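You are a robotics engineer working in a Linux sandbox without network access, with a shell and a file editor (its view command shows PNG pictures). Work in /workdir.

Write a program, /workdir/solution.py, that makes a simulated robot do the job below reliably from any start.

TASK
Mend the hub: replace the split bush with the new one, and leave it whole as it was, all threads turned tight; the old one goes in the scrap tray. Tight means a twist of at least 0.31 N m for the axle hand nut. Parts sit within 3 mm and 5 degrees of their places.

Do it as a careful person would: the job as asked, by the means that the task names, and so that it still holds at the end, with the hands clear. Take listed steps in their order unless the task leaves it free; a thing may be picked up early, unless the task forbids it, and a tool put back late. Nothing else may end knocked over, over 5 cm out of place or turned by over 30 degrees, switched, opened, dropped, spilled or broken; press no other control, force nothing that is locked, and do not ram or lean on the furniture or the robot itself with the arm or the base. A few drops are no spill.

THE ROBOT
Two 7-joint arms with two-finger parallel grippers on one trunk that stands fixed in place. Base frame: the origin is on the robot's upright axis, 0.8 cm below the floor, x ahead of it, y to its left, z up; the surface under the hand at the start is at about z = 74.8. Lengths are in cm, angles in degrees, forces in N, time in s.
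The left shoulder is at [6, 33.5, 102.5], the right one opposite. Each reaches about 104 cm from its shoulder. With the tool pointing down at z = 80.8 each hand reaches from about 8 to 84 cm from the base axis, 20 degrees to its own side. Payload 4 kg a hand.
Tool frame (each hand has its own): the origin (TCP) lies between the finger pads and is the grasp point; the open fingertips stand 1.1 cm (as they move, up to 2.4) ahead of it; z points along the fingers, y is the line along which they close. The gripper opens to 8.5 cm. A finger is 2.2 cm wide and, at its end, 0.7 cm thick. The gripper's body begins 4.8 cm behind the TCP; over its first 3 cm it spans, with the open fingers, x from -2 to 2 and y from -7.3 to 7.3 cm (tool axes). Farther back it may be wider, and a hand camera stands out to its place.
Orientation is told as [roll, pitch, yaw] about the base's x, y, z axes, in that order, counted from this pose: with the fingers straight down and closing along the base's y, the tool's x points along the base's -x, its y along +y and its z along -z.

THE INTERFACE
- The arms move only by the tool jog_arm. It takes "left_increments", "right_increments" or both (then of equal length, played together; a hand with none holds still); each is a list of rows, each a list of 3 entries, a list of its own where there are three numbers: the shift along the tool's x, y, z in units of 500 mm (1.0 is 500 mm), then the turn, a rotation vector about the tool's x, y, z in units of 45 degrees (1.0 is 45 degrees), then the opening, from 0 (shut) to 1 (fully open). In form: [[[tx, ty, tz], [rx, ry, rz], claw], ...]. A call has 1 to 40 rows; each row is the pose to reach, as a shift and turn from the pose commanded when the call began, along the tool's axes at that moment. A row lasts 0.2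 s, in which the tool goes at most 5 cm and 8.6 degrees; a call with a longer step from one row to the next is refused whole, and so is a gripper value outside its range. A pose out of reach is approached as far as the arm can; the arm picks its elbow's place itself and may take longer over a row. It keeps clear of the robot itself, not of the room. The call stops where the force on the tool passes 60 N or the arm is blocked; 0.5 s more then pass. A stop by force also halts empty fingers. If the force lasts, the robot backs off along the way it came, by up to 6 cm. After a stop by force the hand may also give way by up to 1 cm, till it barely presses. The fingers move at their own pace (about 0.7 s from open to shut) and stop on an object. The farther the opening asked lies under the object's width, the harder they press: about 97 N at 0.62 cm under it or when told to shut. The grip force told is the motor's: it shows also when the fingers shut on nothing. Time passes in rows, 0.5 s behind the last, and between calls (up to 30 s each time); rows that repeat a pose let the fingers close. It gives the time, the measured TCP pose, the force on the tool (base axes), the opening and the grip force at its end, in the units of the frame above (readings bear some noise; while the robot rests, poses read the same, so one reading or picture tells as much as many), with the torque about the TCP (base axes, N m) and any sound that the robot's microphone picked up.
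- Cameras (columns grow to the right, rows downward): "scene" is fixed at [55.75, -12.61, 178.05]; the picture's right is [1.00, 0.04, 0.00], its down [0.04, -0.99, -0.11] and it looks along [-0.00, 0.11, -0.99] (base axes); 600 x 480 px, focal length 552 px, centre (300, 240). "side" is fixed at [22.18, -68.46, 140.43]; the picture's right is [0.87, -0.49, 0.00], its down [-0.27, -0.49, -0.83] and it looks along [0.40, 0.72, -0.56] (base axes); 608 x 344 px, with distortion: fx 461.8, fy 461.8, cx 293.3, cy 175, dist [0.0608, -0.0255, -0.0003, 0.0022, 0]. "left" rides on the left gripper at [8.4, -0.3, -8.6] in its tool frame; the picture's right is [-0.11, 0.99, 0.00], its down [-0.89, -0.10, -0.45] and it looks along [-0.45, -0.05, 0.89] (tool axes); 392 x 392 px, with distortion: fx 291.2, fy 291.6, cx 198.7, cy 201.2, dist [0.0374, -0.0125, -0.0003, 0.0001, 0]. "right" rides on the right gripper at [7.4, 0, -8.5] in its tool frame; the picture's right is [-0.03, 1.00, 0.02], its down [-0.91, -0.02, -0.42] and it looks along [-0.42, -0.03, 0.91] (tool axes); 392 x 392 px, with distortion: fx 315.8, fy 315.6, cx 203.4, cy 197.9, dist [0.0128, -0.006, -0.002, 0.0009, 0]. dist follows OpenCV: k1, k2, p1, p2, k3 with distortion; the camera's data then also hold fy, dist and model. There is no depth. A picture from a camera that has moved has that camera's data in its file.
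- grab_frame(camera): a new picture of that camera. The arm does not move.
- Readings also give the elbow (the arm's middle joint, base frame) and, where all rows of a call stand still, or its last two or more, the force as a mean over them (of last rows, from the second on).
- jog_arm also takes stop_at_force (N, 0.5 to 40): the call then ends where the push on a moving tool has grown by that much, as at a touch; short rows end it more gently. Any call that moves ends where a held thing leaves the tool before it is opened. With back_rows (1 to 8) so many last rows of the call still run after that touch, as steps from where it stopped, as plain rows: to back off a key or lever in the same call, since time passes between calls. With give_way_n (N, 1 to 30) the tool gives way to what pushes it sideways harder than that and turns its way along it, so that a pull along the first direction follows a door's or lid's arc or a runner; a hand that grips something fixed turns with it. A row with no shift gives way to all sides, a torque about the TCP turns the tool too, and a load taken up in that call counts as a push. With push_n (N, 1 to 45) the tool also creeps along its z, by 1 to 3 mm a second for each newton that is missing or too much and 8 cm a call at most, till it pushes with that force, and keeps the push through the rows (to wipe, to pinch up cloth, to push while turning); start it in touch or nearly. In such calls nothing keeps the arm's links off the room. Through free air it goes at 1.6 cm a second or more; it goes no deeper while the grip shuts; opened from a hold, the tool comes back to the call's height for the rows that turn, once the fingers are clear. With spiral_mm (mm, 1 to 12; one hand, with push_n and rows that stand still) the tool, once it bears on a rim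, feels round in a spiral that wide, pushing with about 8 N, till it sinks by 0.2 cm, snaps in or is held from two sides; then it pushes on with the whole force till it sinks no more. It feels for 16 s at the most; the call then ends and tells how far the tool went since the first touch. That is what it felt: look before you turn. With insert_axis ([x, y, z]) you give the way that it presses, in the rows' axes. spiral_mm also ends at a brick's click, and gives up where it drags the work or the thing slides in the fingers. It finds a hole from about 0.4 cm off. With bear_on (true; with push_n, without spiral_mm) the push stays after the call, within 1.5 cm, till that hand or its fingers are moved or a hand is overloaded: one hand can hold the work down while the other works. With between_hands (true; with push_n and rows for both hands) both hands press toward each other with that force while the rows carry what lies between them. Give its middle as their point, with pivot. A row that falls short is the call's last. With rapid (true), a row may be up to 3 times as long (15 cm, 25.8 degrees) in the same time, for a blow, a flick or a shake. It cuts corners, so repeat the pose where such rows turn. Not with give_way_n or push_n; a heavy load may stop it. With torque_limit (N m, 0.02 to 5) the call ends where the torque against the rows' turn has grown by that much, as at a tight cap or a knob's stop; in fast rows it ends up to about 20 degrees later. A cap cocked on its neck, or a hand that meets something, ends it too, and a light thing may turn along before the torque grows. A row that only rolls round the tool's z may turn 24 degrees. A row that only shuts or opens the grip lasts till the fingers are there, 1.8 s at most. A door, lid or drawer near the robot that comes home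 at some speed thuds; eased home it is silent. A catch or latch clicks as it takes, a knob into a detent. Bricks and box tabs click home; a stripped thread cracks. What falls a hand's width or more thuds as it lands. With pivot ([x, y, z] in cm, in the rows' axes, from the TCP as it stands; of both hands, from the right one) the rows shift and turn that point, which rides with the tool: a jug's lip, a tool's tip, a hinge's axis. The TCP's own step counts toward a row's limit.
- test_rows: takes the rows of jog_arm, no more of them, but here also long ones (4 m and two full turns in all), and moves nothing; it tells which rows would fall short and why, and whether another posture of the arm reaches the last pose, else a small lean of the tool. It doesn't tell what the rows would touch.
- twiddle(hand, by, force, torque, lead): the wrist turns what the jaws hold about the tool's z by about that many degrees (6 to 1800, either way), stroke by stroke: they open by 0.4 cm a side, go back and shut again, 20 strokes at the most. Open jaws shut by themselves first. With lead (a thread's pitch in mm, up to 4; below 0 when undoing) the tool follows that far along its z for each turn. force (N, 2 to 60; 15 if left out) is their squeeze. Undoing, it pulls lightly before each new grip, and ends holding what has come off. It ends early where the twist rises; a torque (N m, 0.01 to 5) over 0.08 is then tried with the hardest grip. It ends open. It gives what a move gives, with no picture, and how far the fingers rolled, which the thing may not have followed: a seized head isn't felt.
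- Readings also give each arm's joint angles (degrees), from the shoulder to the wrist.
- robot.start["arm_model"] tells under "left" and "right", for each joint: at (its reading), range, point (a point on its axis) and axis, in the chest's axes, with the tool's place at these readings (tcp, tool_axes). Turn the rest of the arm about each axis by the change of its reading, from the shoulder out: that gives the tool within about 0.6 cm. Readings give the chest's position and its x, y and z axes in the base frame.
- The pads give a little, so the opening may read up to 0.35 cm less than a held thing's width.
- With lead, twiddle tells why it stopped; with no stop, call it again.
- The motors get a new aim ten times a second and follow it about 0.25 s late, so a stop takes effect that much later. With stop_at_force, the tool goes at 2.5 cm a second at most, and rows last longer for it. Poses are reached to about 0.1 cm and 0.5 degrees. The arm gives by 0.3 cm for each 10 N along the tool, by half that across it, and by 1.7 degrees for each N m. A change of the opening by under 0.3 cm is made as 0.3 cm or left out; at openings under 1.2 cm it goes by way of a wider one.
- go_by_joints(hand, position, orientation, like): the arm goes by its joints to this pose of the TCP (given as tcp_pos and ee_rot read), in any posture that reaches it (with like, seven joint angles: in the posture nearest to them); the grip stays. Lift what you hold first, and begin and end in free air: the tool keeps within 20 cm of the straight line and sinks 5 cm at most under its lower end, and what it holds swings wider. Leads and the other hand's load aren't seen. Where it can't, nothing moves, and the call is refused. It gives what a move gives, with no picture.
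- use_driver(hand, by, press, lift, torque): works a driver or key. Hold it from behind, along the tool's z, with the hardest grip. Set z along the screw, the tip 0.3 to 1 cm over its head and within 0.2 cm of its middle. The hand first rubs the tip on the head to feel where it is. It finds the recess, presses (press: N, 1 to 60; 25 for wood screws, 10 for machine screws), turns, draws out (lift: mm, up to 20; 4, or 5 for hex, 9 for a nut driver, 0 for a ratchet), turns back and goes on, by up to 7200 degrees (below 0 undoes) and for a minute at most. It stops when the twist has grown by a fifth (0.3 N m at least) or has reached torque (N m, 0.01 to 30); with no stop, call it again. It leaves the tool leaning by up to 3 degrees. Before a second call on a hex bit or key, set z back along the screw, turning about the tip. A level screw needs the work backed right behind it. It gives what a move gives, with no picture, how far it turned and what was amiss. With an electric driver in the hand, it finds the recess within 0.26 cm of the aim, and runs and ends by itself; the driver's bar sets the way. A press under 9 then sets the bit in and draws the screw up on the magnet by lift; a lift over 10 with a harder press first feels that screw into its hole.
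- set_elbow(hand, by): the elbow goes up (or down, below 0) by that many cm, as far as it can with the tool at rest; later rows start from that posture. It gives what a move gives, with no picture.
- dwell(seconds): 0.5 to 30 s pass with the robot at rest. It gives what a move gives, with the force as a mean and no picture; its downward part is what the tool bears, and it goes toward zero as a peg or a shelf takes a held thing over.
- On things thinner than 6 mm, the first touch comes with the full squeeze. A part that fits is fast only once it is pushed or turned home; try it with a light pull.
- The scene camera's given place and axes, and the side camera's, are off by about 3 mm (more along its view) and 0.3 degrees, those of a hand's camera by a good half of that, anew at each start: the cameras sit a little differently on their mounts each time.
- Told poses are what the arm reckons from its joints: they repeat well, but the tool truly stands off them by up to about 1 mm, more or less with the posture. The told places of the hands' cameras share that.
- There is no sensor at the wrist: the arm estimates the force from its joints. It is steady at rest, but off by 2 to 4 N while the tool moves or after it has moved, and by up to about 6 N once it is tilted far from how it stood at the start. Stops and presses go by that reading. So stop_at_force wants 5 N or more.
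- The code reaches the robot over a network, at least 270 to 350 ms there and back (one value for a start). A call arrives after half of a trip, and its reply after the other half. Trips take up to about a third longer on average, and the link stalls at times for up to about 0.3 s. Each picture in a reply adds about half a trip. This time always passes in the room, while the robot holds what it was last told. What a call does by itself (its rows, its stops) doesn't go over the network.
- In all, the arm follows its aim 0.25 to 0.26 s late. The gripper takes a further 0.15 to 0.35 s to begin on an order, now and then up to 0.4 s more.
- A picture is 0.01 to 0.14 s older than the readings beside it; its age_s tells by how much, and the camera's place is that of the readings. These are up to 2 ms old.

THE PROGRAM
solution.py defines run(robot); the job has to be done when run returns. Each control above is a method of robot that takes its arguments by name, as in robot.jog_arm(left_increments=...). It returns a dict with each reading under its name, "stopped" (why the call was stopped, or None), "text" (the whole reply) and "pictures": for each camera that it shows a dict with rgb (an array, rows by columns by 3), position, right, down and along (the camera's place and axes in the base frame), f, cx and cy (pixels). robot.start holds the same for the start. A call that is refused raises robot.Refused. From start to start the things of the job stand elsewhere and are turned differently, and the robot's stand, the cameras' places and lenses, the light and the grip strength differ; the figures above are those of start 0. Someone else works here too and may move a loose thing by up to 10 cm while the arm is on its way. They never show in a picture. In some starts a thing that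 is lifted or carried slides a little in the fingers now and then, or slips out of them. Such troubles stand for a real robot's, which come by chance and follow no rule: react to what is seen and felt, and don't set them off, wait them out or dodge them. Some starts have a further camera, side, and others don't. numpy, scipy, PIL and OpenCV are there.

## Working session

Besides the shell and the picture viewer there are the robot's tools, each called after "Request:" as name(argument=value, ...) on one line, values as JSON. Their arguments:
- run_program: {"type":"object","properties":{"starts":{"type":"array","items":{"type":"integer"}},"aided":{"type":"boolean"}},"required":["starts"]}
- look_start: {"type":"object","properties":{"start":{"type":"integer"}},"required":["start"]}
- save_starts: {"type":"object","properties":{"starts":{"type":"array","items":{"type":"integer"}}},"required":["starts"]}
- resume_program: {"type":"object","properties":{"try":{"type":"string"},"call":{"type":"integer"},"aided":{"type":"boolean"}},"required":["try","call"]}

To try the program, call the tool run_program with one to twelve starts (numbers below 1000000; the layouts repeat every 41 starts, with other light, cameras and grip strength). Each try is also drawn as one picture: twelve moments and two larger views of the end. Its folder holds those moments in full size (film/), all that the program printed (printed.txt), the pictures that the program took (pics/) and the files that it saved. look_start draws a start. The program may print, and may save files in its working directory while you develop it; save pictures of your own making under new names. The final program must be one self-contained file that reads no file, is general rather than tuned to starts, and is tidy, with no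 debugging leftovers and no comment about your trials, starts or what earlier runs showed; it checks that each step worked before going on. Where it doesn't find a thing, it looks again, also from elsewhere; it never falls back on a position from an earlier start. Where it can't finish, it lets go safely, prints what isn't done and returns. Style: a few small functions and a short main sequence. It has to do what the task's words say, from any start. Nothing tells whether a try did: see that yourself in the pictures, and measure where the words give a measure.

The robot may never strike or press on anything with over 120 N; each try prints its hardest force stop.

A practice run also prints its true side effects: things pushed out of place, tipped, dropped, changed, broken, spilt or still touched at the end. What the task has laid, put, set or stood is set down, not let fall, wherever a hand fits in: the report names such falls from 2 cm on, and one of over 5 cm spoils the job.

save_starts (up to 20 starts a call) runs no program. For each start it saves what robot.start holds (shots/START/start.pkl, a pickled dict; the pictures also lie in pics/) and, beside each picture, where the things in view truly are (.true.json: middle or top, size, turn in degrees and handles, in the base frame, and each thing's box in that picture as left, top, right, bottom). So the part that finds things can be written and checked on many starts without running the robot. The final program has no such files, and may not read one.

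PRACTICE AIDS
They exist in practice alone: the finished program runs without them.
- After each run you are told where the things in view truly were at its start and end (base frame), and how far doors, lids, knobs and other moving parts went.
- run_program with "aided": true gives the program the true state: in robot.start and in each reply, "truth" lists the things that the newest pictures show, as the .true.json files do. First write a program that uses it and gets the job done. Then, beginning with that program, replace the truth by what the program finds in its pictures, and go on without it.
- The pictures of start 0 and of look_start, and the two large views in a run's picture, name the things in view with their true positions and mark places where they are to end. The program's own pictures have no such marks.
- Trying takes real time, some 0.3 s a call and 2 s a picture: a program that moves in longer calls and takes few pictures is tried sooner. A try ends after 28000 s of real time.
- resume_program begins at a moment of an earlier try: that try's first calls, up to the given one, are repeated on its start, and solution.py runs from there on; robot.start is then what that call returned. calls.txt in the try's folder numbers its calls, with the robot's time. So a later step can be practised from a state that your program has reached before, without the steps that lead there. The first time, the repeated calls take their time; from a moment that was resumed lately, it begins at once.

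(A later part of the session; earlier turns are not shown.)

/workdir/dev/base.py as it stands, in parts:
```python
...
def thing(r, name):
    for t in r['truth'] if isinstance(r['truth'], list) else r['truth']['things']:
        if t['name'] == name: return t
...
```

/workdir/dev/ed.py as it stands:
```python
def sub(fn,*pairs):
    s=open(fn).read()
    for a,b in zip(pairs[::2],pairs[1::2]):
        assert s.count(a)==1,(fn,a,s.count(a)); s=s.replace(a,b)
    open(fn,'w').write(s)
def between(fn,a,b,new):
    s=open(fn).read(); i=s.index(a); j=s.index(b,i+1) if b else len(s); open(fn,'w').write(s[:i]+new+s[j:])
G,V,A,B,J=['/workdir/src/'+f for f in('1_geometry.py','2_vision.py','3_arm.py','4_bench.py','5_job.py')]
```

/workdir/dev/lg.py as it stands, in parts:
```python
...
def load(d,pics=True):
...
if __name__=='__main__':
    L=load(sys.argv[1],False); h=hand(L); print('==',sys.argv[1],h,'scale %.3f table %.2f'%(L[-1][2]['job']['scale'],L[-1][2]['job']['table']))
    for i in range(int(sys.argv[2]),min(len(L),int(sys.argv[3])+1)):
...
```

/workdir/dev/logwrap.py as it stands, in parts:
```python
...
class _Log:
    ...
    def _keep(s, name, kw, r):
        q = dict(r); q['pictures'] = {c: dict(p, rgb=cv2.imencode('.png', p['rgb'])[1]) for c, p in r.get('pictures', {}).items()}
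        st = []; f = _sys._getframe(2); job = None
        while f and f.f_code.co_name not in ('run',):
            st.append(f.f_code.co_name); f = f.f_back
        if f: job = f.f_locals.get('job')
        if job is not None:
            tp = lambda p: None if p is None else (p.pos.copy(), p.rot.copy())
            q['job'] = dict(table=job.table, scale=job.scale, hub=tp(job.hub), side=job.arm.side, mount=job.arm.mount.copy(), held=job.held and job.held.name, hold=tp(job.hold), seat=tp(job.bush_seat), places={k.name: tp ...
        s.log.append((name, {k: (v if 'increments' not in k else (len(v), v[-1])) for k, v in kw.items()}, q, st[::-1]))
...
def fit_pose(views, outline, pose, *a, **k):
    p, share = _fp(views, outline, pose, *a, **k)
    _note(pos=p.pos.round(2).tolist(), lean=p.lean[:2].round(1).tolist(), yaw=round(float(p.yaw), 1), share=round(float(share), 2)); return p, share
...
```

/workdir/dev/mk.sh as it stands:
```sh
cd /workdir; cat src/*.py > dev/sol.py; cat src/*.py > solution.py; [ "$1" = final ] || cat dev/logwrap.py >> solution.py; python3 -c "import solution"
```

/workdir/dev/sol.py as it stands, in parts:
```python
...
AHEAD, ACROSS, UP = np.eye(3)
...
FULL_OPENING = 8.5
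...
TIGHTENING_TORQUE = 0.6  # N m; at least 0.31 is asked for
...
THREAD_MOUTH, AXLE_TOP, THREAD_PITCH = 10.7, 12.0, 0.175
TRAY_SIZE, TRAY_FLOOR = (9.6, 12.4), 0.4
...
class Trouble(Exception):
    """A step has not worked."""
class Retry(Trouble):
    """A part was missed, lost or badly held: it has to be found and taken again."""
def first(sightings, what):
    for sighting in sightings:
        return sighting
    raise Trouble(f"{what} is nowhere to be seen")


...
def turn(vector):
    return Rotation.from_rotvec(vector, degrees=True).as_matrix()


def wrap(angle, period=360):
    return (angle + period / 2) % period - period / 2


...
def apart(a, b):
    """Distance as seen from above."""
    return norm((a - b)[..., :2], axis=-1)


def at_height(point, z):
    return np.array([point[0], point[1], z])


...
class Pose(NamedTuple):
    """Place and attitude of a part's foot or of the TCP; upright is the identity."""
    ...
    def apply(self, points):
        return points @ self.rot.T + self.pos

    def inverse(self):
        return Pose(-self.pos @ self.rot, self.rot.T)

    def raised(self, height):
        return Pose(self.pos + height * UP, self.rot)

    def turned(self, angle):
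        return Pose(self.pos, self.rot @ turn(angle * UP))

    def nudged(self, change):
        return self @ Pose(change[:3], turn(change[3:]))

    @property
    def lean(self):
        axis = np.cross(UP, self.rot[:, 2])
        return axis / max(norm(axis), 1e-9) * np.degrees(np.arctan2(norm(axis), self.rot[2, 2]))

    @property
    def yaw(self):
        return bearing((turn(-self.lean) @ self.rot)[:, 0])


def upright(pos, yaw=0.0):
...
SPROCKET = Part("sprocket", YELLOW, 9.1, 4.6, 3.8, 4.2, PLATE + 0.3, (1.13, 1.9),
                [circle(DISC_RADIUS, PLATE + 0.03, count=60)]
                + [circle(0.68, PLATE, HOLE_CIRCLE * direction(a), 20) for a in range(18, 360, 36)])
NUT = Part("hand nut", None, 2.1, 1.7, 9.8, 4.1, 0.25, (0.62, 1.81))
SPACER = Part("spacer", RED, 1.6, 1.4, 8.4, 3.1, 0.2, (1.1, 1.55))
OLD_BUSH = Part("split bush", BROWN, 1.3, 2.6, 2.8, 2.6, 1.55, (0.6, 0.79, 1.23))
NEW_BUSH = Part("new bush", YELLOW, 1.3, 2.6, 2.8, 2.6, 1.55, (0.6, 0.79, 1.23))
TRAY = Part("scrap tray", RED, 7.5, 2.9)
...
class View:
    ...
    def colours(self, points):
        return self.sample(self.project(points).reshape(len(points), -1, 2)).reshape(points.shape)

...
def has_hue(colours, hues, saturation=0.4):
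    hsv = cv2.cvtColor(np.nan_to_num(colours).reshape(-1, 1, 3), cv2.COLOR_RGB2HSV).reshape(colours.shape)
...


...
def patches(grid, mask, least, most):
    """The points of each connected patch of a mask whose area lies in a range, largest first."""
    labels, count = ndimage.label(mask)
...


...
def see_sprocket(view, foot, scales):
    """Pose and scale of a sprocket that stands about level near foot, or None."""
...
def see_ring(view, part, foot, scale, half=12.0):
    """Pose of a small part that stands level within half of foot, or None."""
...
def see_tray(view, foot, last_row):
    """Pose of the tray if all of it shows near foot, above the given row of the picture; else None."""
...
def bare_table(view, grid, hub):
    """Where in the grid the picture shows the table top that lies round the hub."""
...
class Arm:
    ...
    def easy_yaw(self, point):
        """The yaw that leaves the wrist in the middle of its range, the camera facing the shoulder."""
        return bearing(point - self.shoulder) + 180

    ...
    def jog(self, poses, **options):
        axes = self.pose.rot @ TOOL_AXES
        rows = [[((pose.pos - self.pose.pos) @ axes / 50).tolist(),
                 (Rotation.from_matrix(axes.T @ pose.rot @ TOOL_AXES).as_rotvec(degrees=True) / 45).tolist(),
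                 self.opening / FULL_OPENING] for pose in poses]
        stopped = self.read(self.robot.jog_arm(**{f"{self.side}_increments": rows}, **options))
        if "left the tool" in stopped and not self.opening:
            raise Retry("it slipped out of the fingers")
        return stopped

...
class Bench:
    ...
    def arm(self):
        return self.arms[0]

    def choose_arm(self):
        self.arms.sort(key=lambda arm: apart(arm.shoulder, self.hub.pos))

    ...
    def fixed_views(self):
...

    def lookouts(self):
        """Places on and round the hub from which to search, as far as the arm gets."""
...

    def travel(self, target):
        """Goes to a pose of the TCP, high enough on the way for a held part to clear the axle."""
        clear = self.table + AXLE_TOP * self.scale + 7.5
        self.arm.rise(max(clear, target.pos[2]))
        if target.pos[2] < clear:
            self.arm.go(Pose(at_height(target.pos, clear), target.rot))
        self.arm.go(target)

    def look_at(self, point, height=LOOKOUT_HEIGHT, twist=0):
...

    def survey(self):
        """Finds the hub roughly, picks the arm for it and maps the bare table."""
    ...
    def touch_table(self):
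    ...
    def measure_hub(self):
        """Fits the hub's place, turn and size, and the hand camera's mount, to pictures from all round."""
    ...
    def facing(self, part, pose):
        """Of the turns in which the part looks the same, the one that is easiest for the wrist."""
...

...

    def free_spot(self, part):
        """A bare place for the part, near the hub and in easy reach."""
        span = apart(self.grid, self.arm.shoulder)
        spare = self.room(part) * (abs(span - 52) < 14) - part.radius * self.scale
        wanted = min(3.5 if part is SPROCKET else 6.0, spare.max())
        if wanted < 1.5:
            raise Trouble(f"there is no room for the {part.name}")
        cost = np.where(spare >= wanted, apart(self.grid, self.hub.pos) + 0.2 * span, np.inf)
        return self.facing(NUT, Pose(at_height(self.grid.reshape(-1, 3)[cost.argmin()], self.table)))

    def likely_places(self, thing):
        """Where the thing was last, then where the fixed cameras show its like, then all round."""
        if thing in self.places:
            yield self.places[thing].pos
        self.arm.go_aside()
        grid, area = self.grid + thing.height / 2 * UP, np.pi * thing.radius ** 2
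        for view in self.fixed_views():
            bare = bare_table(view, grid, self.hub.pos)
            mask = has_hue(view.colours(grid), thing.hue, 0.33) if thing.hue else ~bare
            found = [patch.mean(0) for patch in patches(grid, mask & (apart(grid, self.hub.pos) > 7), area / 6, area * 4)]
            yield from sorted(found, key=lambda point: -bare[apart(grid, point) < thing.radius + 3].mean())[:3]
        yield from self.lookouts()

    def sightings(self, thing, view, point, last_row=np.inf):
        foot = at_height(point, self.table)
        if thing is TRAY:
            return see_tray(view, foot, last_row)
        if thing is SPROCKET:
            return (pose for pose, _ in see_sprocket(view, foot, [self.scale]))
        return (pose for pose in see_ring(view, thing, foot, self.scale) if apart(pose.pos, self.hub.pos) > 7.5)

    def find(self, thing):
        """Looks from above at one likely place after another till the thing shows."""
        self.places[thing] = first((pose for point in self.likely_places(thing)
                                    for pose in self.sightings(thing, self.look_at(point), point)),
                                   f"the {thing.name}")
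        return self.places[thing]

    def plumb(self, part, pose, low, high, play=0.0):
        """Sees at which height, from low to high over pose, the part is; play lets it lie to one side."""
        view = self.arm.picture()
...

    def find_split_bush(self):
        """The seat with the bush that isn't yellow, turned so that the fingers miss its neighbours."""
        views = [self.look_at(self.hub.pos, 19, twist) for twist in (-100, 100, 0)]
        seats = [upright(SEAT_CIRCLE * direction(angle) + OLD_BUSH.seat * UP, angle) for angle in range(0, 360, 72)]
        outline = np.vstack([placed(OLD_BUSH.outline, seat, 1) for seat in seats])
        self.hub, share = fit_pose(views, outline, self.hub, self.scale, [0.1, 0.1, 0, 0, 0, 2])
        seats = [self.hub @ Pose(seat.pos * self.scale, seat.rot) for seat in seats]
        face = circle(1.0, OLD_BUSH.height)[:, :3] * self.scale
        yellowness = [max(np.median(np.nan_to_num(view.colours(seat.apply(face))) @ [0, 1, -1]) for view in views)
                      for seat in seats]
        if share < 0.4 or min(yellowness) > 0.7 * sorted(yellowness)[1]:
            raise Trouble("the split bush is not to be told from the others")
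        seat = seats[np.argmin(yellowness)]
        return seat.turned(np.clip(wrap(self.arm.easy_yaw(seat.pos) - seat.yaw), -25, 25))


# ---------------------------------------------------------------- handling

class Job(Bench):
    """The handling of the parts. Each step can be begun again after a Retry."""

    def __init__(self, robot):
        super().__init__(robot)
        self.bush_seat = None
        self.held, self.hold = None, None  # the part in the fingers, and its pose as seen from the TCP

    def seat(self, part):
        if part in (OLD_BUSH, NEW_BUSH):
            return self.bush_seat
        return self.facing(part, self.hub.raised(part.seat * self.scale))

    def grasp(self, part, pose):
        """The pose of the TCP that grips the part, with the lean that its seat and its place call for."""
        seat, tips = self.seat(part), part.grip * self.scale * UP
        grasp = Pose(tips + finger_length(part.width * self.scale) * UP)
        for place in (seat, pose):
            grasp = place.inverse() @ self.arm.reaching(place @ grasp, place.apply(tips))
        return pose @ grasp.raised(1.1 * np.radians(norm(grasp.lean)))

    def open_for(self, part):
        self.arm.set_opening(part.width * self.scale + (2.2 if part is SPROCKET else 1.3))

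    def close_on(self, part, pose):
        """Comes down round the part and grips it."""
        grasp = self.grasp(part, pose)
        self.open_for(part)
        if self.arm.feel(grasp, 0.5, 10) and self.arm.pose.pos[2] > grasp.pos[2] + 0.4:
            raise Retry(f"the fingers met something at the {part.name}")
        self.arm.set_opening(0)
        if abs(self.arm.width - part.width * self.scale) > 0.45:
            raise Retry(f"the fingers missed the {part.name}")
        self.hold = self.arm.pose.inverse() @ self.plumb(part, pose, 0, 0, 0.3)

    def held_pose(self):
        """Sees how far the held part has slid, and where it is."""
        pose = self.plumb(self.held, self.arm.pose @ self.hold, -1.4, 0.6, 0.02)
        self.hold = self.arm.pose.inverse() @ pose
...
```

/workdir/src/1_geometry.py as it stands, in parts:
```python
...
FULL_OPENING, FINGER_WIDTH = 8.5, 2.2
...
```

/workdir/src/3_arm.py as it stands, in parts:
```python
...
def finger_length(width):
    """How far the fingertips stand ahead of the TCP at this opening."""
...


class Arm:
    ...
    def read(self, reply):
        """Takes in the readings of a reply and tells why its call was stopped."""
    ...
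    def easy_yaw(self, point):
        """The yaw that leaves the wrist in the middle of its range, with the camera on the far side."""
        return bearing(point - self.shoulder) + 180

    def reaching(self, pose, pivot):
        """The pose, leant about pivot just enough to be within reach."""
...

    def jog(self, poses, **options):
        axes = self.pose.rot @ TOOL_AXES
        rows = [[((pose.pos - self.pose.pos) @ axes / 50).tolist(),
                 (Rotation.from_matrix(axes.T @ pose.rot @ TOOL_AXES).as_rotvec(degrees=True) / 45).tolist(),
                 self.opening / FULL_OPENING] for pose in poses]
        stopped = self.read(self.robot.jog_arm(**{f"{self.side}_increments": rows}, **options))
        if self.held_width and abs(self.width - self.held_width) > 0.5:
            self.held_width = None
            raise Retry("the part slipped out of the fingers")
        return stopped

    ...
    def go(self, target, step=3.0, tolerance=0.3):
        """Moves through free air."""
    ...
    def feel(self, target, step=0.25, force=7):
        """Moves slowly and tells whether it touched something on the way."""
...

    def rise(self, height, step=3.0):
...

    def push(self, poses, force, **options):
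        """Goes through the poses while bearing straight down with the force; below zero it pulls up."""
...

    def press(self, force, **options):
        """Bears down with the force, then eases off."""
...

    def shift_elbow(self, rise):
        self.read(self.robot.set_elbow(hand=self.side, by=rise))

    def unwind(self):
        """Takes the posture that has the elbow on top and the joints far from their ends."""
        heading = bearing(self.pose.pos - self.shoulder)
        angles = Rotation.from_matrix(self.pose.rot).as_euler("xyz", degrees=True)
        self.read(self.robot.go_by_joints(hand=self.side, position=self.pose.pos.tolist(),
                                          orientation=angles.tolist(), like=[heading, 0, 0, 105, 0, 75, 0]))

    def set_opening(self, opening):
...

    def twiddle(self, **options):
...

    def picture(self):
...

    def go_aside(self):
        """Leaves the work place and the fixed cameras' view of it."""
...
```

```bash
cd /workdir && cp src_old/3_arm.py src/3_arm.py && python3 - <<'E'
import sys; sys.path.insert(0,'dev')
from ed import *
sub(A,'the camera facing the shoulder."""','with the camera on the far side."""','"it slipped out of the fingers"','"the part slipped out of the fingers"',
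'''    def shift_elbow(self, rise):
        self.read(self.robot.set_elbow(hand=self.side, by=rise))
''','''    def lower_elbow(self):
        """Swings the elbow out, which leaves the shoulder more strength for a load."""
        self.read(self.robot.set_elbow(hand=self.side, by=-15))
''',
'''        self.read(self.robot.go_by_joints(hand=self.side, position=self.pose.pos.tolist(),
                                          orientation=angles.tolist(), like=[heading, 0, 0, 105, 0, 75, 0]))
''','''        with suppress(self.robot.Refused):
            self.read(self.robot.go_by_joints(hand=self.side, position=self.pose.pos.tolist(),
                                              orientation=angles.tolist(), like=[heading, 0, 0, 105, 0, 75, 0]))
''')
between(B,'    def free_spot','    def find_split_bush','''    def free_spot(self, part):
        """A bare place for the part, near the hub and in easy reach. Small parts leave the sprocket its room."""
        span, room = apart(self.grid, self.arm.shoulder), self.room(part)
        if part is not SPROCKET and SPROCKET not in self.places:
            room = np.minimum(room, apart(self.grid, self.free_spot(SPROCKET).pos) - SPROCKET.radius - 2)
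        in_reach = (span > (51 if part is SPROCKET else 38)) & (span < 66)
        spare = room * in_reach - part.radius * self.scale
        wanted = min(3.5 if part is SPROCKET else 6.0, spare.max())
        if wanted < 1.5:
            raise Trouble(f"there is no room for the {part.name}")
        cost = np.where(spare >= wanted, apart(self.grid, self.hub.pos) + 0.2 * span, np.inf)
        return self.facing(Pose(at_height(self.grid.reshape(-1, 3)[cost.argmin()], self.table)))

    def likely_places(self, thing):
        """Where the thing was last, then where the fixed cameras show its like on the table, then all round."""
        if thing in self.places:
            yield self.places[thing].pos
        self.arm.go_aside()
        grid, area = self.grid + thing.height / 2 * UP, np.pi * thing.radius ** 2
        for view in list(self.fixed_views()):
            bare = bare_table(view, grid, self.hub.pos)
            mask = has_hue(view.colours(grid), thing.hue, 0.33) if thing.hue else ~bare
            found = patches(grid, mask & (apart(grid, self.hub.pos) > 7), area / 6, area * 4)
            bareness = [bare[apart(grid, patch.mean(0)) < thing.radius + 3].mean() for patch in found]
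            yield from (found[k].mean(0) for k in np.argsort(bareness)[::-1] if bareness[k] > 0.2)
        yield from self.lookouts()

    def sightings(self, thing, view, foot):
        if thing is TRAY:
            return see_tray(view, foot)
        if thing is SPROCKET:  # it looks larger where it lies on something
            return (Pose(view.eye + (pose.pos - view.eye) * self.scale / size, pose.rot)
                    for pose, size in see_sprocket(view, foot, self.scale * np.arange(0.96, 1.26, 0.02)))
        taken = [(self.hub, 7.5)] + [(pose, 1.0) for other, pose in self.places.items() if other is not thing]
        return (pose for pose in see_ring(view, thing, foot, self.scale)
                if all(apart(pose.pos, other.pos) > gap for other, gap in taken))

    def search(self, thing):
        """Looks from above at one likely place after another, and yields the poses where the thing shows."""
        for point in self.likely_places(thing):
            yield from self.sightings(thing, self.look_at(point), at_height(point, self.table))

    def find_tray(self):
        self.places[TRAY] = first(self.search(TRAY), "the scrap tray")
        return self.places[TRAY]

    def plumb(self, part, pose, low, high, play=0.02):
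        """Sees at which height, from low to high over pose, the part is; play lets it lie to one side."""
        view = self.arm.picture()
        spreads = [play, play, 0.2 * (high > low)] + [2 * (part is SPROCKET)] * 3
        pose, share = max((fit_pose([view], part.outline, pose.raised(height), self.scale, spreads)
                           for height in np.arange(low, high + 0.1, 0.2)), key=lambda fit: fit[1])
        if share < 0.3:
            raise Retry(f"the {part.name} is not seen where it should be")
        return pose

''')
sub(B,'-25, 25))','-22, 22))')
open(J,'w').write('''

# ---------------------------------------------------------------- handling

class Job(Bench):
    """The handling of the parts. Each step can be begun again after a Retry."""

    def __init__(self, robot):
        super().__init__(robot)
        self.bush_seat = None
        self.held, self.hold = None, None  # the part in the fingers, and its pose as seen from the TCP

    def seat(self, part):
        if part in (OLD_BUSH, NEW_BUSH):
            return self.bush_seat
        seat = self.hub.raised(part.seat * self.scale)
        return seat if part is SPROCKET else self.facing(seat)

    def grasp(self, part, pose):
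        """The pose of the TCP that grips the part. The hand leans back as far as it must to reach the part
        and its seat; for the heavy sprocket it leans well back, which spares the shoulder's strength."""
        if part is SPROCKET:
            pose, pitch = self.facing(pose), np.clip(2 * (apart(pose.pos, self.arm.shoulder) - 30), 0, 40)
        else:
            feet = pose.pos, self.seat(part).pos
            pitch = max(norm(self.arm.reaching(Pose(foot + 5 * UP), foot).lean) for foot in feet)
        corner = FINGER_WIDTH / 2 * np.sin(np.radians(pitch))
        tips = Pose(part.grip * self.scale * UP + corner * (UP - AHEAD), turn(pitch * ACROSS))
        return self.arm.reaching(pose @ tips @ Pose(finger_length(part.width * self.scale) * UP), pose.pos)

    def holding(self, pose):
        """The pose of the TCP that has the held part at pose."""
        return self.arm.reaching(pose @ self.hold.inverse(), pose.pos)

    def grips(self, part):
        return not self.arm.opening and abs(self.arm.width - part.width * self.scale) < 0.45

    def open_for(self, part):
        self.arm.set_opening(part.width * self.scale + (2.2 if part is SPROCKET else 1.3))

    def hover(self, part, pose):
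        self.open_for(part)
        self.travel(self.grasp(part, pose).raised(4.5))

    def close_on(self, part, pose):
        """Comes down round the part and grips it."""
        if part is SPROCKET and max(apart(np.array([pose.pos, self.hub.pos]), self.arm.shoulder)) > 60:
            self.arm.lower_elbow()
        grasp = self.grasp(part, pose)
        self.arm.go(grasp.raised(3), tolerance=0.1)
        if self.arm.feel(grasp, 0.5, 10) and self.arm.pose.pos[2] > grasp.pos[2] + 0.4:
            raise Retry(f"the fingers met something at the {part.name}")
        self.arm.set_opening(0)
        if not self.grips(part):
            raise Retry(f"the fingers missed the {part.name}")
        self.hold = self.arm.pose.inverse() @ self.plumb(part, pose, 0, 0, 0.3)

    def held_pose(self):
        """Sees how far the held part has slid, and where it is."""
        if not self.grips(self.held):
            raise Retry(f"the {self.held.name} is out of the fingers")
        pose = self.plumb(self.held, self.arm.pose @ self.hold, -1.4, 0.6)
        self.hold = self.arm.pose.inverse() @ pose
        return pose

    def work_loose(self):
        """Draws the gripped bush from its tight seat by twisting it to and fro under a light pull."""
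        start = self.arm.pose
        sway = [(start @ self.hold).turned(10 * np.sin(row * np.pi / 6)) @ self.hold.inverse() for row in range(1, 13)]
        for pull in (8, 12, 14, 16, 20, 25):
            self.arm.push(sway, -pull)
            if self.arm.pose.pos[2] > start.pos[2] + 0.8:
                return
        raise Trouble("the split bush does not come out")

    def lift(self, part):
        self.held = part
        self.arm.go(self.arm.pose.raised(2.0), 0.4)
        self.arm.rise(self.clear_height, 1.5)
        self.held_pose()

    def roomiest(self, part, pose):
        """The pose of a small part, turned so that the fingers and the camera have most room."""
        pose, room = self.facing(pose), self.room(part)
        probes = np.array([[0, 3, 0], [0, -3, 0], [0, 6, 0], [0, -6, 0], [10, 0, 0]])

        def ease(angle):
            cells = (pose.turned(angle).apply(probes) - self.grid[0, 0])[:, :2] / 0.5
            return np.minimum(ndimage.map_coordinates(room, cells.T, order=1), 2.5).sum() - abs(angle) / 100

        leaning = norm(self.arm.reaching(pose.raised(9), pose.pos).lean) > 1
        return pose if leaning else pose.turned(max(range(-150, 151, 30), key=ease))

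    def pick_up(self, part):
        """Finds a loose part, makes sure of it from close by, and takes it."""
        for pose in self.search(part):
            self.places[part] = pose
            pose = pose if part is SPROCKET else self.roomiest(part, pose)
            self.hover(part, pose)
            spreads = [0.5, 0.5, 1, 5, 5, 5] if part is SPROCKET else [0.3, 0.3, 0, 0, 0, 0]
            pose, share = fit_pose([self.arm.picture()], part.outline, pose, self.scale, spreads, (10, 6, 4, 2, 2))
            if share > 0.42:
                self.close_on(part, pose)
                return self.lift(part)
        raise Trouble(f"the {part.name} is nowhere to be seen")

    def carry(self, pose):
        """Brings the held part over pose, clear of the axle."""
        self.arm.go(self.holding(pose.raised(self.axle_top + 2.5 - pose.pos[2])))
        self.held_pose()

    def release(self):
        self.open_for(self.held)
        self.held = None
        self.arm.go(self.arm.pose.raised(5), 1.5)

    def set_down(self, pose):
        """Carries the held part to pose, lowers it till it stands, and lets go."""
        self.carry(pose)
        self.arm.go(self.holding(pose.raised(5)))
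        touched = self.arm.feel(self.holding(pose.raised(-1)))
        rest = self.held_pose()
        if not touched or rest.pos[2] > pose.pos[2] + 1:
            raise Retry(f"the {self.held.name} did not come to rest where it should")
        self.places[self.held] = rest
        self.release()

    def park(self):
        self.set_down(self.free_spot(self.held).turned(self.hold.yaw))

    def let_go(self):
        """Opens the fingers where they are, and leaves."""
        if not self.arm.opening:
            self.arm.set_opening(min(self.arm.width + 1.3, FULL_OPENING))
        self.arm.go_aside()

    def stand_by(self):
        """Parks what is still held, or notes where it was lost, and gets ready for a step."""
        if self.held:
            self.arm.jog([self.arm.pose] * 3)
        if self.held and self.arm.width > 1.6:
            self.arm.rise(self.clear_height, 1.0)
            self.park()
        elif self.held:
            self.places[self.held], self.held = self.arm.pose @ self.hold, None
        self.let_go()
        self.arm.unwind()

    def look_round(self):
        self.survey()
        self.touch_table()
        self.measure_hub()

    def nut_on_axle(self):
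        """Sees from just above how high the nut is."""
        self.hover(NUT, self.seat(NUT).raised(1))
        return self.seat(NUT).raised(self.plumb(NUT, self.seat(NUT), -0.2, 2.0).pos[2] - self.seat(NUT).pos[2])

    def turn_nut(self, nut, angle, **options):
        self.arm.go(self.grasp(NUT, nut), 1.0, 0.1)
        return self.arm.twiddle(by=angle, lead=np.sign(angle) * 10 * THREAD_PITCH * self.scale, **options)

    def remove_nut(self):
        """Unscrews the nut till a light pull lifts it, and parks it."""
        if NUT in self.places:
            return
        for _ in range(10):
            nut = self.nut_on_axle()
            if nut.pos[2] > self.table + THREAD_MOUTH * self.scale - 0.2:
                self.close_on(NUT, nut)
                if not self.arm.feel(self.arm.pose.raised(2), 0.2, 12):
                    break
                self.open_for(NUT)
            if "still held" in self.turn_nut(nut, -1800) and not self.arm.feel(self.arm.pose.raised(2), 0.2, 12):
                self.hold = self.grasp(NUT, nut).inverse() @ nut
                break
        else:
            raise Trouble("the hand nut does not come off")
        self.lift(NUT)
        self.park()

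    def take_from_hub(self, part):
        self.hover(part, self.seat(part))
        self.close_on(part, self.seat(part))
        if part is OLD_BUSH:
            self.work_loose()
        self.lift(part)

    def remove(self, part):
        if part not in self.places:
            self.take_from_hub(part)
        elif apart(first(self.search(part), f"the {part.name}").pos, self.hub.pos) > part.radius + 10:
            return
        else:
            self.pick_up(part)
        self.park()

    def scrap_bush(self):
        self.find_tray()
        if OLD_BUSH in self.places:
            self.pick_up(OLD_BUSH)
        else:
            self.bush_seat = self.find_split_bush()
            self.take_from_hub(OLD_BUSH)
        self.set_down(self.facing(self.find_tray().raised(TRAY_FLOOR)))
        inside = self.find_tray().inverse().apply(self.places[OLD_BUSH].pos)
        if (abs(inside[:2]) > np.array(TRAY_SIZE) / 2 - 1).any():
            raise Retry("the split bush is not in the tray")

    def insert(self, seat, slack, forces):
        """Lowers the held part onto its seat; where it catches, feels for the way in and presses."""
        self.carry(seat)
        self.arm.go(self.holding(seat.raised(self.axle_top + 0.5 - seat.pos[2])))
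        if not self.arm.feel(self.holding(seat.raised(2.2)), 0.5):
            self.held_pose()
            self.arm.go(self.holding(seat.raised(2.0)), tolerance=0.06)
            self.arm.feel(self.holding(seat.raised(-0.5)), 0.2)
        for force in forces:
            if self.held_pose().pos[2] < seat.pos[2] + slack:
                return
            self.arm.press(force, spiral_mm=3)
        if self.held_pose().pos[2] > seat.pos[2] + slack:
            raise Retry(f"the {self.held.name} does not go home")

    def fit(self, part):
        """Puts a part on the hub; the nut is only laid on the mouth of its thread."""
        self.pick_up(part)
        seat, slack, forces = self.seat(part), 0.2, (12, 30, 45)
        if part is NUT:
            seat, slack, forces = seat.raised((THREAD_MOUTH - NUT.seat) * self.scale), 0.7, (8, 8)
        if part is SPROCKET:
            seat = seat.turned(72 * round(wrap(self.arm.easy_yaw(seat.pos) + self.hold.yaw - seat.yaw) / 72))
        if abs(norm(self.hold.lean) - norm(self.grasp(part, seat).lean)) > 4:
            raise Retry(f"the {part.name} has to be gripped afresh")
        self.insert(seat, slack, forces)
        if part is NEW_BUSH:
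            self.arm.press(40)
        self.places[part] = seat
        self.release()
        if self.plumb(part, seat, -0.4, 1.6, 0.05).pos[2] > seat.pos[2] + slack + 0.1:
            raise Retry(f"the {part.name} is not home")
        del self.places[part]

    def tighten_nut(self):
        """Runs the nut down till it is seen to be seated and takes the full twist once more."""
        tight = False
        for _ in range(12):
            nut = self.nut_on_axle()
            seated = nut.pos[2] < self.seat(NUT).pos[2] + 0.35
            if tight and not seated:
                tight = False
                self.turn_nut(nut, -360)
                continue
            was_tight, tight = tight, "torque asked" in self.turn_nut(nut, 1800, torque=TIGHTENING_TORQUE)
            if tight and was_tight:
                return
        raise Trouble("the hand nut does not come tight")

    def persist(self, step, *arguments):
        """Does a step, beginning it again when a part was missed, moved or lost."""
        for _ in range(6):
            try:
                self.stand_by()
                return step(*arguments)
            except Retry as mishap:
                print(f"Trying again: {mishap}.")
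        raise Trouble("it went wrong too often")

    def withdraw(self):
        """Lowers anything still held till it rests, lets go and takes the hand clear."""
        with suppress(Trouble, self.robot.Refused):
            if self.held:
                self.arm.feel(self.arm.pose.raised(self.table - self.arm.pose.pos[2]), 0.5)
        with suppress(Trouble, self.robot.Refused):
            self.let_go()


def run(robot):
    job = Job(robot)
    steps = [("measure the hub", job.look_round),
             ("take off the hand nut", job.remove_nut),
             ("take off the spacer", job.remove, SPACER),
             ("take off the sprocket", job.remove, SPROCKET),
             ("scrap the split bush", job.scrap_bush),
             ("fit the new bush", job.fit, NEW_BUSH),
             ("fit the sprocket", job.fit, SPROCKET),
             ("fit the spacer", job.fit, SPACER),
             ("fit the hand nut", job.fit, NUT),
             ("tighten the hand nut", job.tighten_nut)]
    try:
        while steps:
            job.persist(*steps[0][1:])
            steps.pop(0)
        print("The hub is mended.")
    except (Trouble, robot.Refused) as trouble:
        print(f"Stopped: {trouble}. Not done: {', '.join(step[0] for step in steps)}.")
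    job.withdraw()
''')
sub(B,'''    def choose_arm(self):''','''    @property
    def axle_top(self):
        return self.table + AXLE_TOP * self.scale

    @property
    def clear_height(self):
        """With the TCP this high, a held part clears the axle."""
        return self.axle_top + 7.5

    def choose_arm(self):''',
'''        """Goes to a pose of the TCP, high enough on the way for a held part to clear the axle."""
        clear = self.table + AXLE_TOP * self.scale + 7.5
        self.arm.rise(max(clear, target.pos[2]))
        if target.pos[2] < clear:
            self.arm.go(Pose(at_height(target.pos, clear), target.rot))
''','''        """Goes to a pose of the TCP over the top of everything."""
        self.arm.rise(max(self.clear_height, target.pos[2]))
        if target.pos[2] < self.clear_height:
            self.arm.go(Pose(at_height(target.pos, self.clear_height), target.rot))
''')
E
sed -i "s/L\[-1\]\[2\]\['job'\]\['scale'\],L\[-1\]\[2\]\['job'\]\['table'\]/*(L[-1][2].get('job',{}).get(k,0) for k in('scale','table')),/" dev/lg.py
python3 - <<'E'
import sys; sys.path.insert(0,'/workdir/dev')
from ed import *
sub('/workdir/dev/logwrap.py',"not in ('run',)","not in ('run','body')")
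E
sh dev/mk.sh; wc -l dev/sol.py
```

```text
923 dev/sol.py
```

Request:
run_program(starts=[2,3,5,6,7,8,9,10,12,13,15,22], aided=true)

```text
start 2: the program ran to its end; ended at 1110 s after 337 calls; force stops 0; side effects: none; picture: runs/018_start2/film.png
truly, at the start (base frame, cm): bush middle [56.0, -2.0, 75.8], turned -102.0 degrees; pinned sprocket middle [70.3, -12.2, 80.3], turned -102.0 degrees; axle spacer middle [70.3, -12.1, 83.2], turned -102.0 degrees; axle hand nut middle [70.3, -12.1, 84.6], turned -102.0 degrees; cush scrap top [79.5, 4.0, 75.0], turned 104.0 degrees
truly, at the end (base frame, cm): bush middle [66.5, -11.3, 78.5], turned -102.0 degrees; bush middle [68.4, -15.4, 78.5], turned -102.0 degrees; bush middle [72.9, -15.0, 78.5], turned -102.0 degrees; bush middle [73.9, -10.5, 78.5], turned -102.0 degrees; bush middle [70.0, -8.3, 78.5], turned 154.0 degrees; pinned sprocket middle [70.4, -12.2, 80.3], turned -102.0 degrees; axle spacer middle [70.3, -12.1, 83.2], turned -127.0 degrees; axle hand nut middle [70.3, -12.1, 84.6], turned 106.0 degrees; split bush middle [79.4, 4.0, 76.2], turned -11.0 degrees; cush scrap top [79.5, 4.0, 75.0], turned 104.0 degrees
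The hub is mended.
cpu 14 calls 338 presses [154, 201, 204, 207]

start 3: the program ran to its end; ended at 1010 s after 323 calls; force stops 0; side effects: none; picture: runs/018_start3/film.png
truly, at the start (base frame, cm): bush middle [52.2, -18.4, 74.8], turned 11.0 degrees; pinned sprocket middle [63.0, -11.5, 79.5], turned -93.0 degrees; axle spacer middle [63.0, -11.4, 82.4], turned -93.0 degrees; axle hand nut middle [63.0, -11.4, 83.9], turned -93.0 degrees; cush scrap top [58.4, 9.5, 73.9], turned 31.0 degrees; scrap tray middle [58.4, 9.5, 75.0], turned 31.0 degrees
truly, at the end (base frame, cm): bush middle [59.0, -11.2, 77.5], turned -93.0 degrees; bush middle [61.6, -15.1, 77.5], turned -93.0 degrees; bush middle [66.1, -13.9, 77.5], turned 114.0 degrees; bush middle [66.3, -9.2, 77.5], turned -93.0 degrees; bush middle [61.9, -7.6, 77.5], turned -93.0 degrees; pinned sprocket middle [63.0, -11.5, 79.5], turned -92.0 degrees; axle spacer middle [63.0, -11.4, 82.4], turned -92.0 degrees; axle hand nut middle [63.0, -11.4, 83.9], turned -160.0 degrees; split bush middle [58.6, 9.6, 75.2], turned -173.0 degrees; cush scrap top [58.4, 9.5, 73.9], turned 31.0 degrees
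The hub is mended.
cpu 13 calls 324 presses [148, 193, 196]

start 5: the program ran to its end; ended at 1146 s after 334 calls; force stops 0; side effects: none; picture: runs/018_start5/film.png
truly, at the start (base frame, cm): bush middle [70.3, -13.2, 74.6], turned 132.0 degrees; pinned sprocket middle [67.9, -2.6, 79.5], turned -76.0 degrees; axle spacer middle [67.9, -2.5, 82.5], turned -76.0 degrees; axle hand nut middle [67.9, -2.5, 84.1], turned -76.0 degrees; cush scrap top [72.4, 12.4, 73.6], turned 80.0 degrees
truly, at the end (base frame, cm): bush middle [63.8, -3.5, 77.4], turned -76.0 degrees; bush middle [67.5, -6.7, 77.4], turned -76.0 degrees; bush middle [71.7, -4.1, 77.4], turned 133.0 degrees; bush middle [70.6, 0.7, 77.4], turned -76.0 degrees; bush middle [65.7, 1.1, 77.4], turned -76.0 degrees; pinned sprocket middle [67.9, -2.6, 79.5], turned -77.0 degrees; axle spacer middle [67.9, -2.5, 82.5], turned -77.0 degrees; axle hand nut middle [67.9, -2.5, 84.1], turned 154.0 degrees; split bush middle [72.5, 12.4, 75.0], turned 173.0 degrees; cush scrap top [72.4, 12.4, 73.6], turned 80.0 degrees
The hub is mended.
cpu 13 calls 334 presses [165, 209, 239]

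start 6: the program ran to its end; ended at 1103 s after 334 calls; force stops 0; side effects: none; picture: runs/018_start6/film.png
truly, at the start (base frame, cm): bush middle [40.2, -5.9, 74.3], turned -87.0 degrees; pinned sprocket middle [56.3, -16.8, 79.0], turned -87.0 degrees; axle spacer middle [56.3, -16.7, 82.0], turned -87.0 degrees; axle hand nut middle [56.3, -16.7, 83.6], turned 141.0 degrees; cush scrap top [57.8, -0.5, 73.4], turned 96.0 degrees; scrap tray middle [57.8, -0.5, 74.5], turned 96.0 degrees
truly, at the end (base frame, cm): bush middle [52.3, -16.9, 77.1], turned -87.0 degrees; bush middle [55.3, -20.7, 77.1], turned -87.0 degrees; bush middle [59.5, -14.2, 77.1], turned -87.0 degrees; bush middle [55.0, -12.9, 77.1], turned 129.0 degrees; pinned sprocket middle [56.4, -16.8, 79.0], turned -88.0 degrees; axle spacer middle [56.3, -16.7, 82.0], turned -89.0 degrees; axle hand nut middle [56.3, -16.7, 83.5], turned -122.0 degrees; split bush middle [57.9, -0.3, 74.7], turned -7.0 degrees; cush scrap top [57.8, -0.5, 73.4], turned 96.0 degrees
The hub is mended.
cpu 13 calls 335 presses [166, 210, 237]

start 7: the program ran to its end; ended at 1076 s after 332 calls; force stops 0; side effects: none; picture: runs/018_start7/film.png
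truly, at the start (base frame, cm): bush middle [40.2, -10.9, 76.3], turned -41.0 degrees; pinned sprocket middle [59.6, -11.6, 81.5], turned -97.0 degrees; axle spacer middle [59.6, -11.5, 84.7], turned -97.0 degrees; axle hand nut middle [59.6, -11.5, 86.5], turned -125.0 degrees; cush scrap top [62.7, 17.0, 75.3], turned -91.0 degrees
truly, at the end (base frame, cm): bush middle [55.2, -11.0, 79.3], turned -97.0 degrees; bush middle [57.8, -15.5, 79.3], turned 0.0 degrees; bush middle [62.8, -14.6, 79.3], turned -97.0 degrees; bush middle [63.5, -9.4, 79.3], turned -97.0 degrees; bush middle [58.8, -7.2, 79.3], turned -97.0 degrees; pinned sprocket middle [59.7, -11.6, 81.5], turned -97.0 degrees; axle spacer middle [59.7, -11.5, 84.7], turned -97.0 degrees; axle hand nut middle [59.6, -11.5, 86.4], turned -153.0 degrees; split bush middle [62.8, 17.0, 76.7], turned -101.0 degrees; cush scrap top [62.8, 17.0, 75.3], turned -91.0 degrees
The hub is mended.
cpu 13 calls 333 presses [153, 208]

start 8: the program ran to its end; ended at 1001 s after 325 calls; force stops 0; side effects: none; picture: runs/018_start8/film.png
truly, at the start (base frame, cm): bush middle [62.2, -3.0, 75.0], turned 6.0 degrees; pinned sprocket middle [63.4, -20.9, 79.5], turned -92.0 degrees; axle spacer middle [63.4, -20.8, 82.3], turned -92.0 degrees; axle hand nut middle [63.4, -20.8, 83.8], turned 19.0 degrees; cush scrap top [62.4, 10.5, 74.2], turned -86.0 degrees; scrap tray middle [62.4, 10.5, 75.2], turned -86.0 degrees
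truly, at the end (base frame, cm): bush middle [66.6, -18.7, 77.6], turned -176.0 degrees; pinned sprocket middle [63.4, -20.9, 79.5], turned -92.0 degrees; axle spacer middle [63.4, -20.8, 82.3], turned -100.0 degrees; axle hand nut middle [63.4, -20.8, 83.8], turned 141.0 degrees; split bush middle [62.4, 10.5, 75.4], turned 71.0 degrees; cush scrap top [62.4, 10.5, 74.2], turned -86.0 degrees
The hub is mended.
cpu 13 calls 326 presses [145, 191]

start 9: the program ran to its end; ended at 1066 s after 333 calls; force stops 0; side effects: none; picture: runs/018_start9/film.png
truly, at the start (base frame, cm): bush middle [51.5, 4.2, 75.1], turned -152.0 degrees; pinned sprocket middle [67.1, 1.8, 80.0], turned -85.0 degrees; axle spacer middle [67.1, 1.9, 83.1], turned -85.0 degrees; axle hand nut middle [67.1, 1.9, 84.7], turned -85.0 degrees; cush scrap top [69.6, 19.3, 74.2], turned -172.0 degrees; scrap tray middle [69.6, 19.3, 75.2], turned -172.0 degrees
truly, at the end (base frame, cm): bush middle [62.9, 1.5, 78.0], turned -85.0 degrees; bush middle [66.1, -2.2, 78.0], turned -85.0 degrees; bush middle [70.7, -0.3, 78.0], turned -85.0 degrees; bush middle [70.2, 4.6, 78.0], turned -85.0 degrees; bush middle [65.5, 5.8, 78.0], turned -80.0 degrees; pinned sprocket middle [67.1, 1.8, 80.0], turned -85.0 degrees; axle spacer middle [67.1, 1.9, 83.1], turned -85.0 degrees; axle hand nut middle [67.1, 1.9, 84.7], turned 151.0 degrees; split bush middle [69.7, 19.4, 75.5], turned -50.0 degrees; cush scrap top [69.6, 19.3, 74.2], turned -172.0 degrees
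  @ 211 Trying again: the part slipped out of the fingers.
The hub is mended.
cpu 13 calls 334 presses [147, 190]

start 10: the program ran to its end; ended at 1163 s after 357 calls; force stops 0; side effects: none; picture: runs/018_start10/film.png
truly, at the start (base frame, cm): bush middle [55.8, 22.6, 74.5], turned 31.0 degrees; pinned sprocket middle [68.6, 21.5, 79.6], turned -77.0 degrees; axle spacer middle [68.6, 21.6, 82.9], turned -77.0 degrees; axle hand nut middle [68.6, 21.6, 84.6], turned -77.0 degrees; cush scrap top [57.5, 38.1, 73.4], turned -71.0 degrees; scrap tray middle [57.5, 38.1, 74.4], turned -71.0 degrees
truly, at the end (base frame, cm): bush middle [64.3, 20.5, 77.5], turned -76.0 degrees; bush middle [68.3, 17.2, 77.5], turned 77.0 degrees; bush middle [72.7, 20.0, 77.5], turned -77.0 degrees; bush middle [71.5, 25.0, 77.5], turned -77.0 degrees; bush middle [66.2, 25.4, 77.5], turned -77.0 degrees; pinned sprocket middle [68.6, 21.5, 79.6], turned -76.0 degrees; axle spacer middle [68.7, 21.6, 82.9], turned -48.0 degrees; axle hand nut middle [68.6, 21.6, 84.5], turned -27.0 degrees; split bush middle [57.6, 38.1, 74.8], turned -138.0 degrees; cush scrap top [57.5, 38.1, 73.4], turned -71.0 degrees; scrap tray middle [57.5, 38.1, 74.4], turned -71.0 degrees
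  @ 253 Trying again: the arm did not get where it was sent: .
  @ 256 Trying again: the arm did not get where it was sent: .
  @ 259 Trying again: the arm did not get where it was sent: .
  @ 262 Trying again: the arm did not get where it was sent: .
The hub is mended.
cpu 14 calls 357 presses [164, 208, 211]

start 12: the program ran to its end; ended at 1339 s after 477 calls; force stops 0; side effects: none; picture: runs/018_start12/film.png
truly, at the start (base frame, cm): bush middle [66.9, -4.6, 75.1], turned -167.0 degrees; pinned sprocket middle [68.5, 10.3, 80.0], turned -78.0 degrees; axle spacer middle [68.5, 10.4, 83.0], turned -78.0 degrees; axle hand nut middle [68.5, 10.4, 84.7], turned 158.0 degrees; cush scrap top [60.9, 40.1, 74.2], turned -75.0 degrees; scrap tray middle [60.9, 40.1, 75.2], turned -75.0 degrees
truly, at the end (base frame, cm): bush middle [64.5, 9.6, 78.0], turned 133.0 degrees; bush middle [68.0, 6.2, 78.0], turned -78.0 degrees; bush middle [72.3, 8.6, 78.0], turned -78.0 degrees; bush middle [71.4, 13.4, 78.0], turned -78.0 degrees; bush middle [66.5, 14.1, 78.0], turned -78.0 degrees; pinned sprocket middle [68.5, 10.4, 80.4], turned -126.0 degrees; axle spacer middle [47.9, 21.3, 74.5], turned -75.0 degrees; axle hand nut middle [57.4, 24.9, 74.7], turned 148.0 degrees; split bush middle [61.1, 40.2, 75.5], turned -61.0 degrees; cush scrap top [60.9, 40.1, 74.2], turned -75.0 degrees; rear hub leaflet middle [97.5, 2.9, 86.4], turned -58.0 degrees; scrap tray middle [60.9, 40.1, 75.2], turned -75.0 degrees
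  @ 129 Trying again: the arm did not get where it was sent: .
  @ 132 Trying again: the arm did not get where it was sent: .
  @ 141 Trying again: the arm did not get where it was sent: .
  @ 144 Trying again: the arm did not get where it was sent: .
  @ 253 Trying again: the sprocket does not go home.
  @ 295 Trying again: the sprocket does not go home.
  @ 335 Trying again: the sprocket does not go home.
  @ 379 Trying again: the sprocket does not go home.
  @ 422 Trying again: the sprocket does not go home.
  @ 468 Trying again: the sprocket does not go home.
  @ 468 Stopped: it went wrong too often. Not done: fit the sprocket, fit the spacer, fit the hand nut, tighten the hand nut.
  @ 473 cpu 31 calls 474 presses [171, 214, 245, 248, 251, 287, 290, 293, 327, 330, 333, 371, 374, 377, 414, 417, 420, 460, 463, 466]

start 13: the program ran to its end; ended at 1040 s after 320 calls; force stops 0; side effects: none; picture: runs/018_start13/film.png
truly, at the start (base frame, cm): bush middle [55.3, 10.4, 75.5], turned 134.0 degrees; pinned sprocket middle [67.8, -5.5, 80.3], turned -79.0 degrees; axle spacer middle [67.7, -5.5, 83.2], turned -79.0 degrees; axle hand nut middle [67.7, -5.5, 84.9], turned 159.0 degrees; cush scrap top [62.8, 25.0, 74.6], turned -72.0 degrees; scrap tray middle [62.8, 25.0, 75.7], turned -72.0 degrees
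truly, at the end (base frame, cm): bush middle [63.8, -6.2, 78.3], turned -34.0 degrees; bush middle [67.3, -9.5, 78.3], turned -79.0 degrees; bush middle [71.4, -7.1, 78.3], turned -79.0 degrees; bush middle [70.5, -2.5, 78.3], turned -79.0 degrees; bush middle [65.7, -1.9, 78.3], turned -79.0 degrees; pinned sprocket middle [67.8, -5.5, 80.3], turned -79.0 degrees; axle spacer middle [67.8, -5.4, 83.2], turned -115.0 degrees; axle hand nut middle [67.7, -5.5, 84.8], turned -146.0 degrees; split bush middle [62.6, 24.9, 75.9], turned -61.0 degrees; cush scrap top [62.8, 25.0, 74.6], turned -72.0 degrees
The hub is mended.
cpu 13 calls 321 presses [146, 193]

start 15: the program ran to its end; ended at 986 s after 355 calls; force stops 0; side effects: none; picture: runs/018_start15/film.png
truly, at the start (base frame, cm): bush middle [52.8, -5.9, 75.5], turned 146.0 degrees; pinned sprocket middle [65.6, -11.4, 80.3], turned -87.0 degrees; axle spacer middle [65.6, -11.3, 83.3], turned -87.0 degrees; axle hand nut middle [65.6, -11.3, 85.2], turned -155.0 degrees; cush scrap top [63.5, 2.8, 74.6], turned -78.0 degrees; scrap tray middle [63.5, 2.8, 75.7], turned -78.0 degrees
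truly, at the end (base frame, cm): bush middle [61.4, -11.6, 78.3], turned -87.0 degrees; bush middle [64.5, -15.3, 78.3], turned 167.0 degrees; bush middle [69.1, -13.6, 78.3], turned -87.0 degrees; bush middle [68.8, -8.7, 78.3], turned -87.0 degrees; bush middle [64.1, -7.5, 78.3], turned -87.0 degrees; pinned sprocket middle [43.2, 8.2, 76.5], turned -59.0 degrees; axle spacer middle [42.9, -6.6, 74.9], turned -72.0 degrees; axle hand nut middle [48.7, -15.1, 75.1], turned 25.0 degrees; split bush middle [63.7, 3.0, 75.9], turned -111.0 degrees; cush scrap top [63.5, 2.8, 74.6], turned -78.0 degrees
  @ 252 Trying again: the sprocket does not go home.
  @ 297 Trying again: the sprocket is not seen where it should be.
  @ 302 Trying again: the sprocket is not seen where it should be.
  @ 341 Trying again: the sprocket is not seen where it should be.
  @ 346 Trying again: the sprocket is not seen where it should be.
  @ 350 Trying again: the sprocket is not seen where it should be.
  @ 350 Stopped: it went wrong too often. Not done: fit the sprocket, fit the spacer, fit the hand nut, tighten the hand nut.
cpu 21 calls 355 presses [169, 213, 244, 247, 250, 289, 292, 295, 333, 336, 339]

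start 22: the program ran to its end; ended at 486 s after 179 calls; force stops 3, the hardest at 94 N; side effects: cush drive leaflet is still touched; picture: runs/018_start22/film.png
truly, at the start (base frame, cm): bush middle [40.1, -10.3, 75.6], turned 160.0 degrees; pinned sprocket middle [56.6, -27.0, 80.0], turned -97.0 degrees; axle spacer middle [56.6, -26.9, 82.8], turned -97.0 degrees; axle hand nut middle [56.6, -26.9, 84.4], turned -105.0 degrees; cush scrap top [58.2, -9.7, 74.8], turned -9.0 degrees; scrap tray middle [58.2, -9.7, 75.9], turned -9.0 degrees; rear hub leaflet middle [78.3, -43.4, 87.9], turned -102.0 degrees
truly, at the end (base frame, cm): bush middle [52.9, -26.4, 78.2], turned -97.0 degrees; bush middle [55.0, -30.3, 78.2], turned -97.0 degrees; bush middle [59.4, -29.5, 78.2], turned -97.0 degrees; bush middle [59.9, -25.0, 78.2], turned -97.0 degrees; bush middle [40.1, -10.3, 75.6], turned 160.0 degrees; pinned sprocket middle [55.3, -48.1, 76.5], turned -122.0 degrees; axle spacer middle [46.9, -2.3, 75.0], turned -70.0 degrees; axle hand nut middle [41.9, -19.8, 75.2], turned 98.0 degrees; split bush middle [58.4, -9.6, 76.0], turned -15.0 degrees; cush scrap top [58.3, -9.7, 74.8], turned -9.0 degrees; rear hub leaflet middle [78.8, -43.4, 87.9], turned -101.0 degrees
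  @ 155 Trying again: the arm did not get where it was sent: stopped in row 17 (right hand): the arm was blocked (hand on something outside); the commanded pose is now the measured one.
  @ 164 Trying again: the arm did not get where it was sent: stopped in row 18 (right hand): the arm was blocked (hand on something outside); the commanded pose is now the measured one.
  @ 174 Trying again: the arm did not get where it was sent: stopped in row 2 (right hand): the arm was blocked (hand on something outside); the commanded pose is now the measured one.
  @ 175 Trying again: the arm did not get where it was sent: stopped in row 1 (right hand): the arm was blocked (hand on something outside); the commanded pose is now the measured one.
  @ 176 Trying again: the arm did not get where it was sent: stopped in row 2 (right hand): the force on the tool passed its limit at 70 N (the readings are from after the stop); the commanded pose is now the measured one.
  @ 177 Trying again: the arm did not get where it was sent: stopped in row 2 (right hand): the force on the tool passed its limit at 94 N (the readings are from after the stop); the commanded pose is now the measured one.
  @ 177 Stopped: it went wrong too often. Not done: fit the new bush, fit the sprocket, fit the spacer, fit the hand nut, tighten the hand nut.
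  @ 179 cpu 5 calls 180 presses [133]
```

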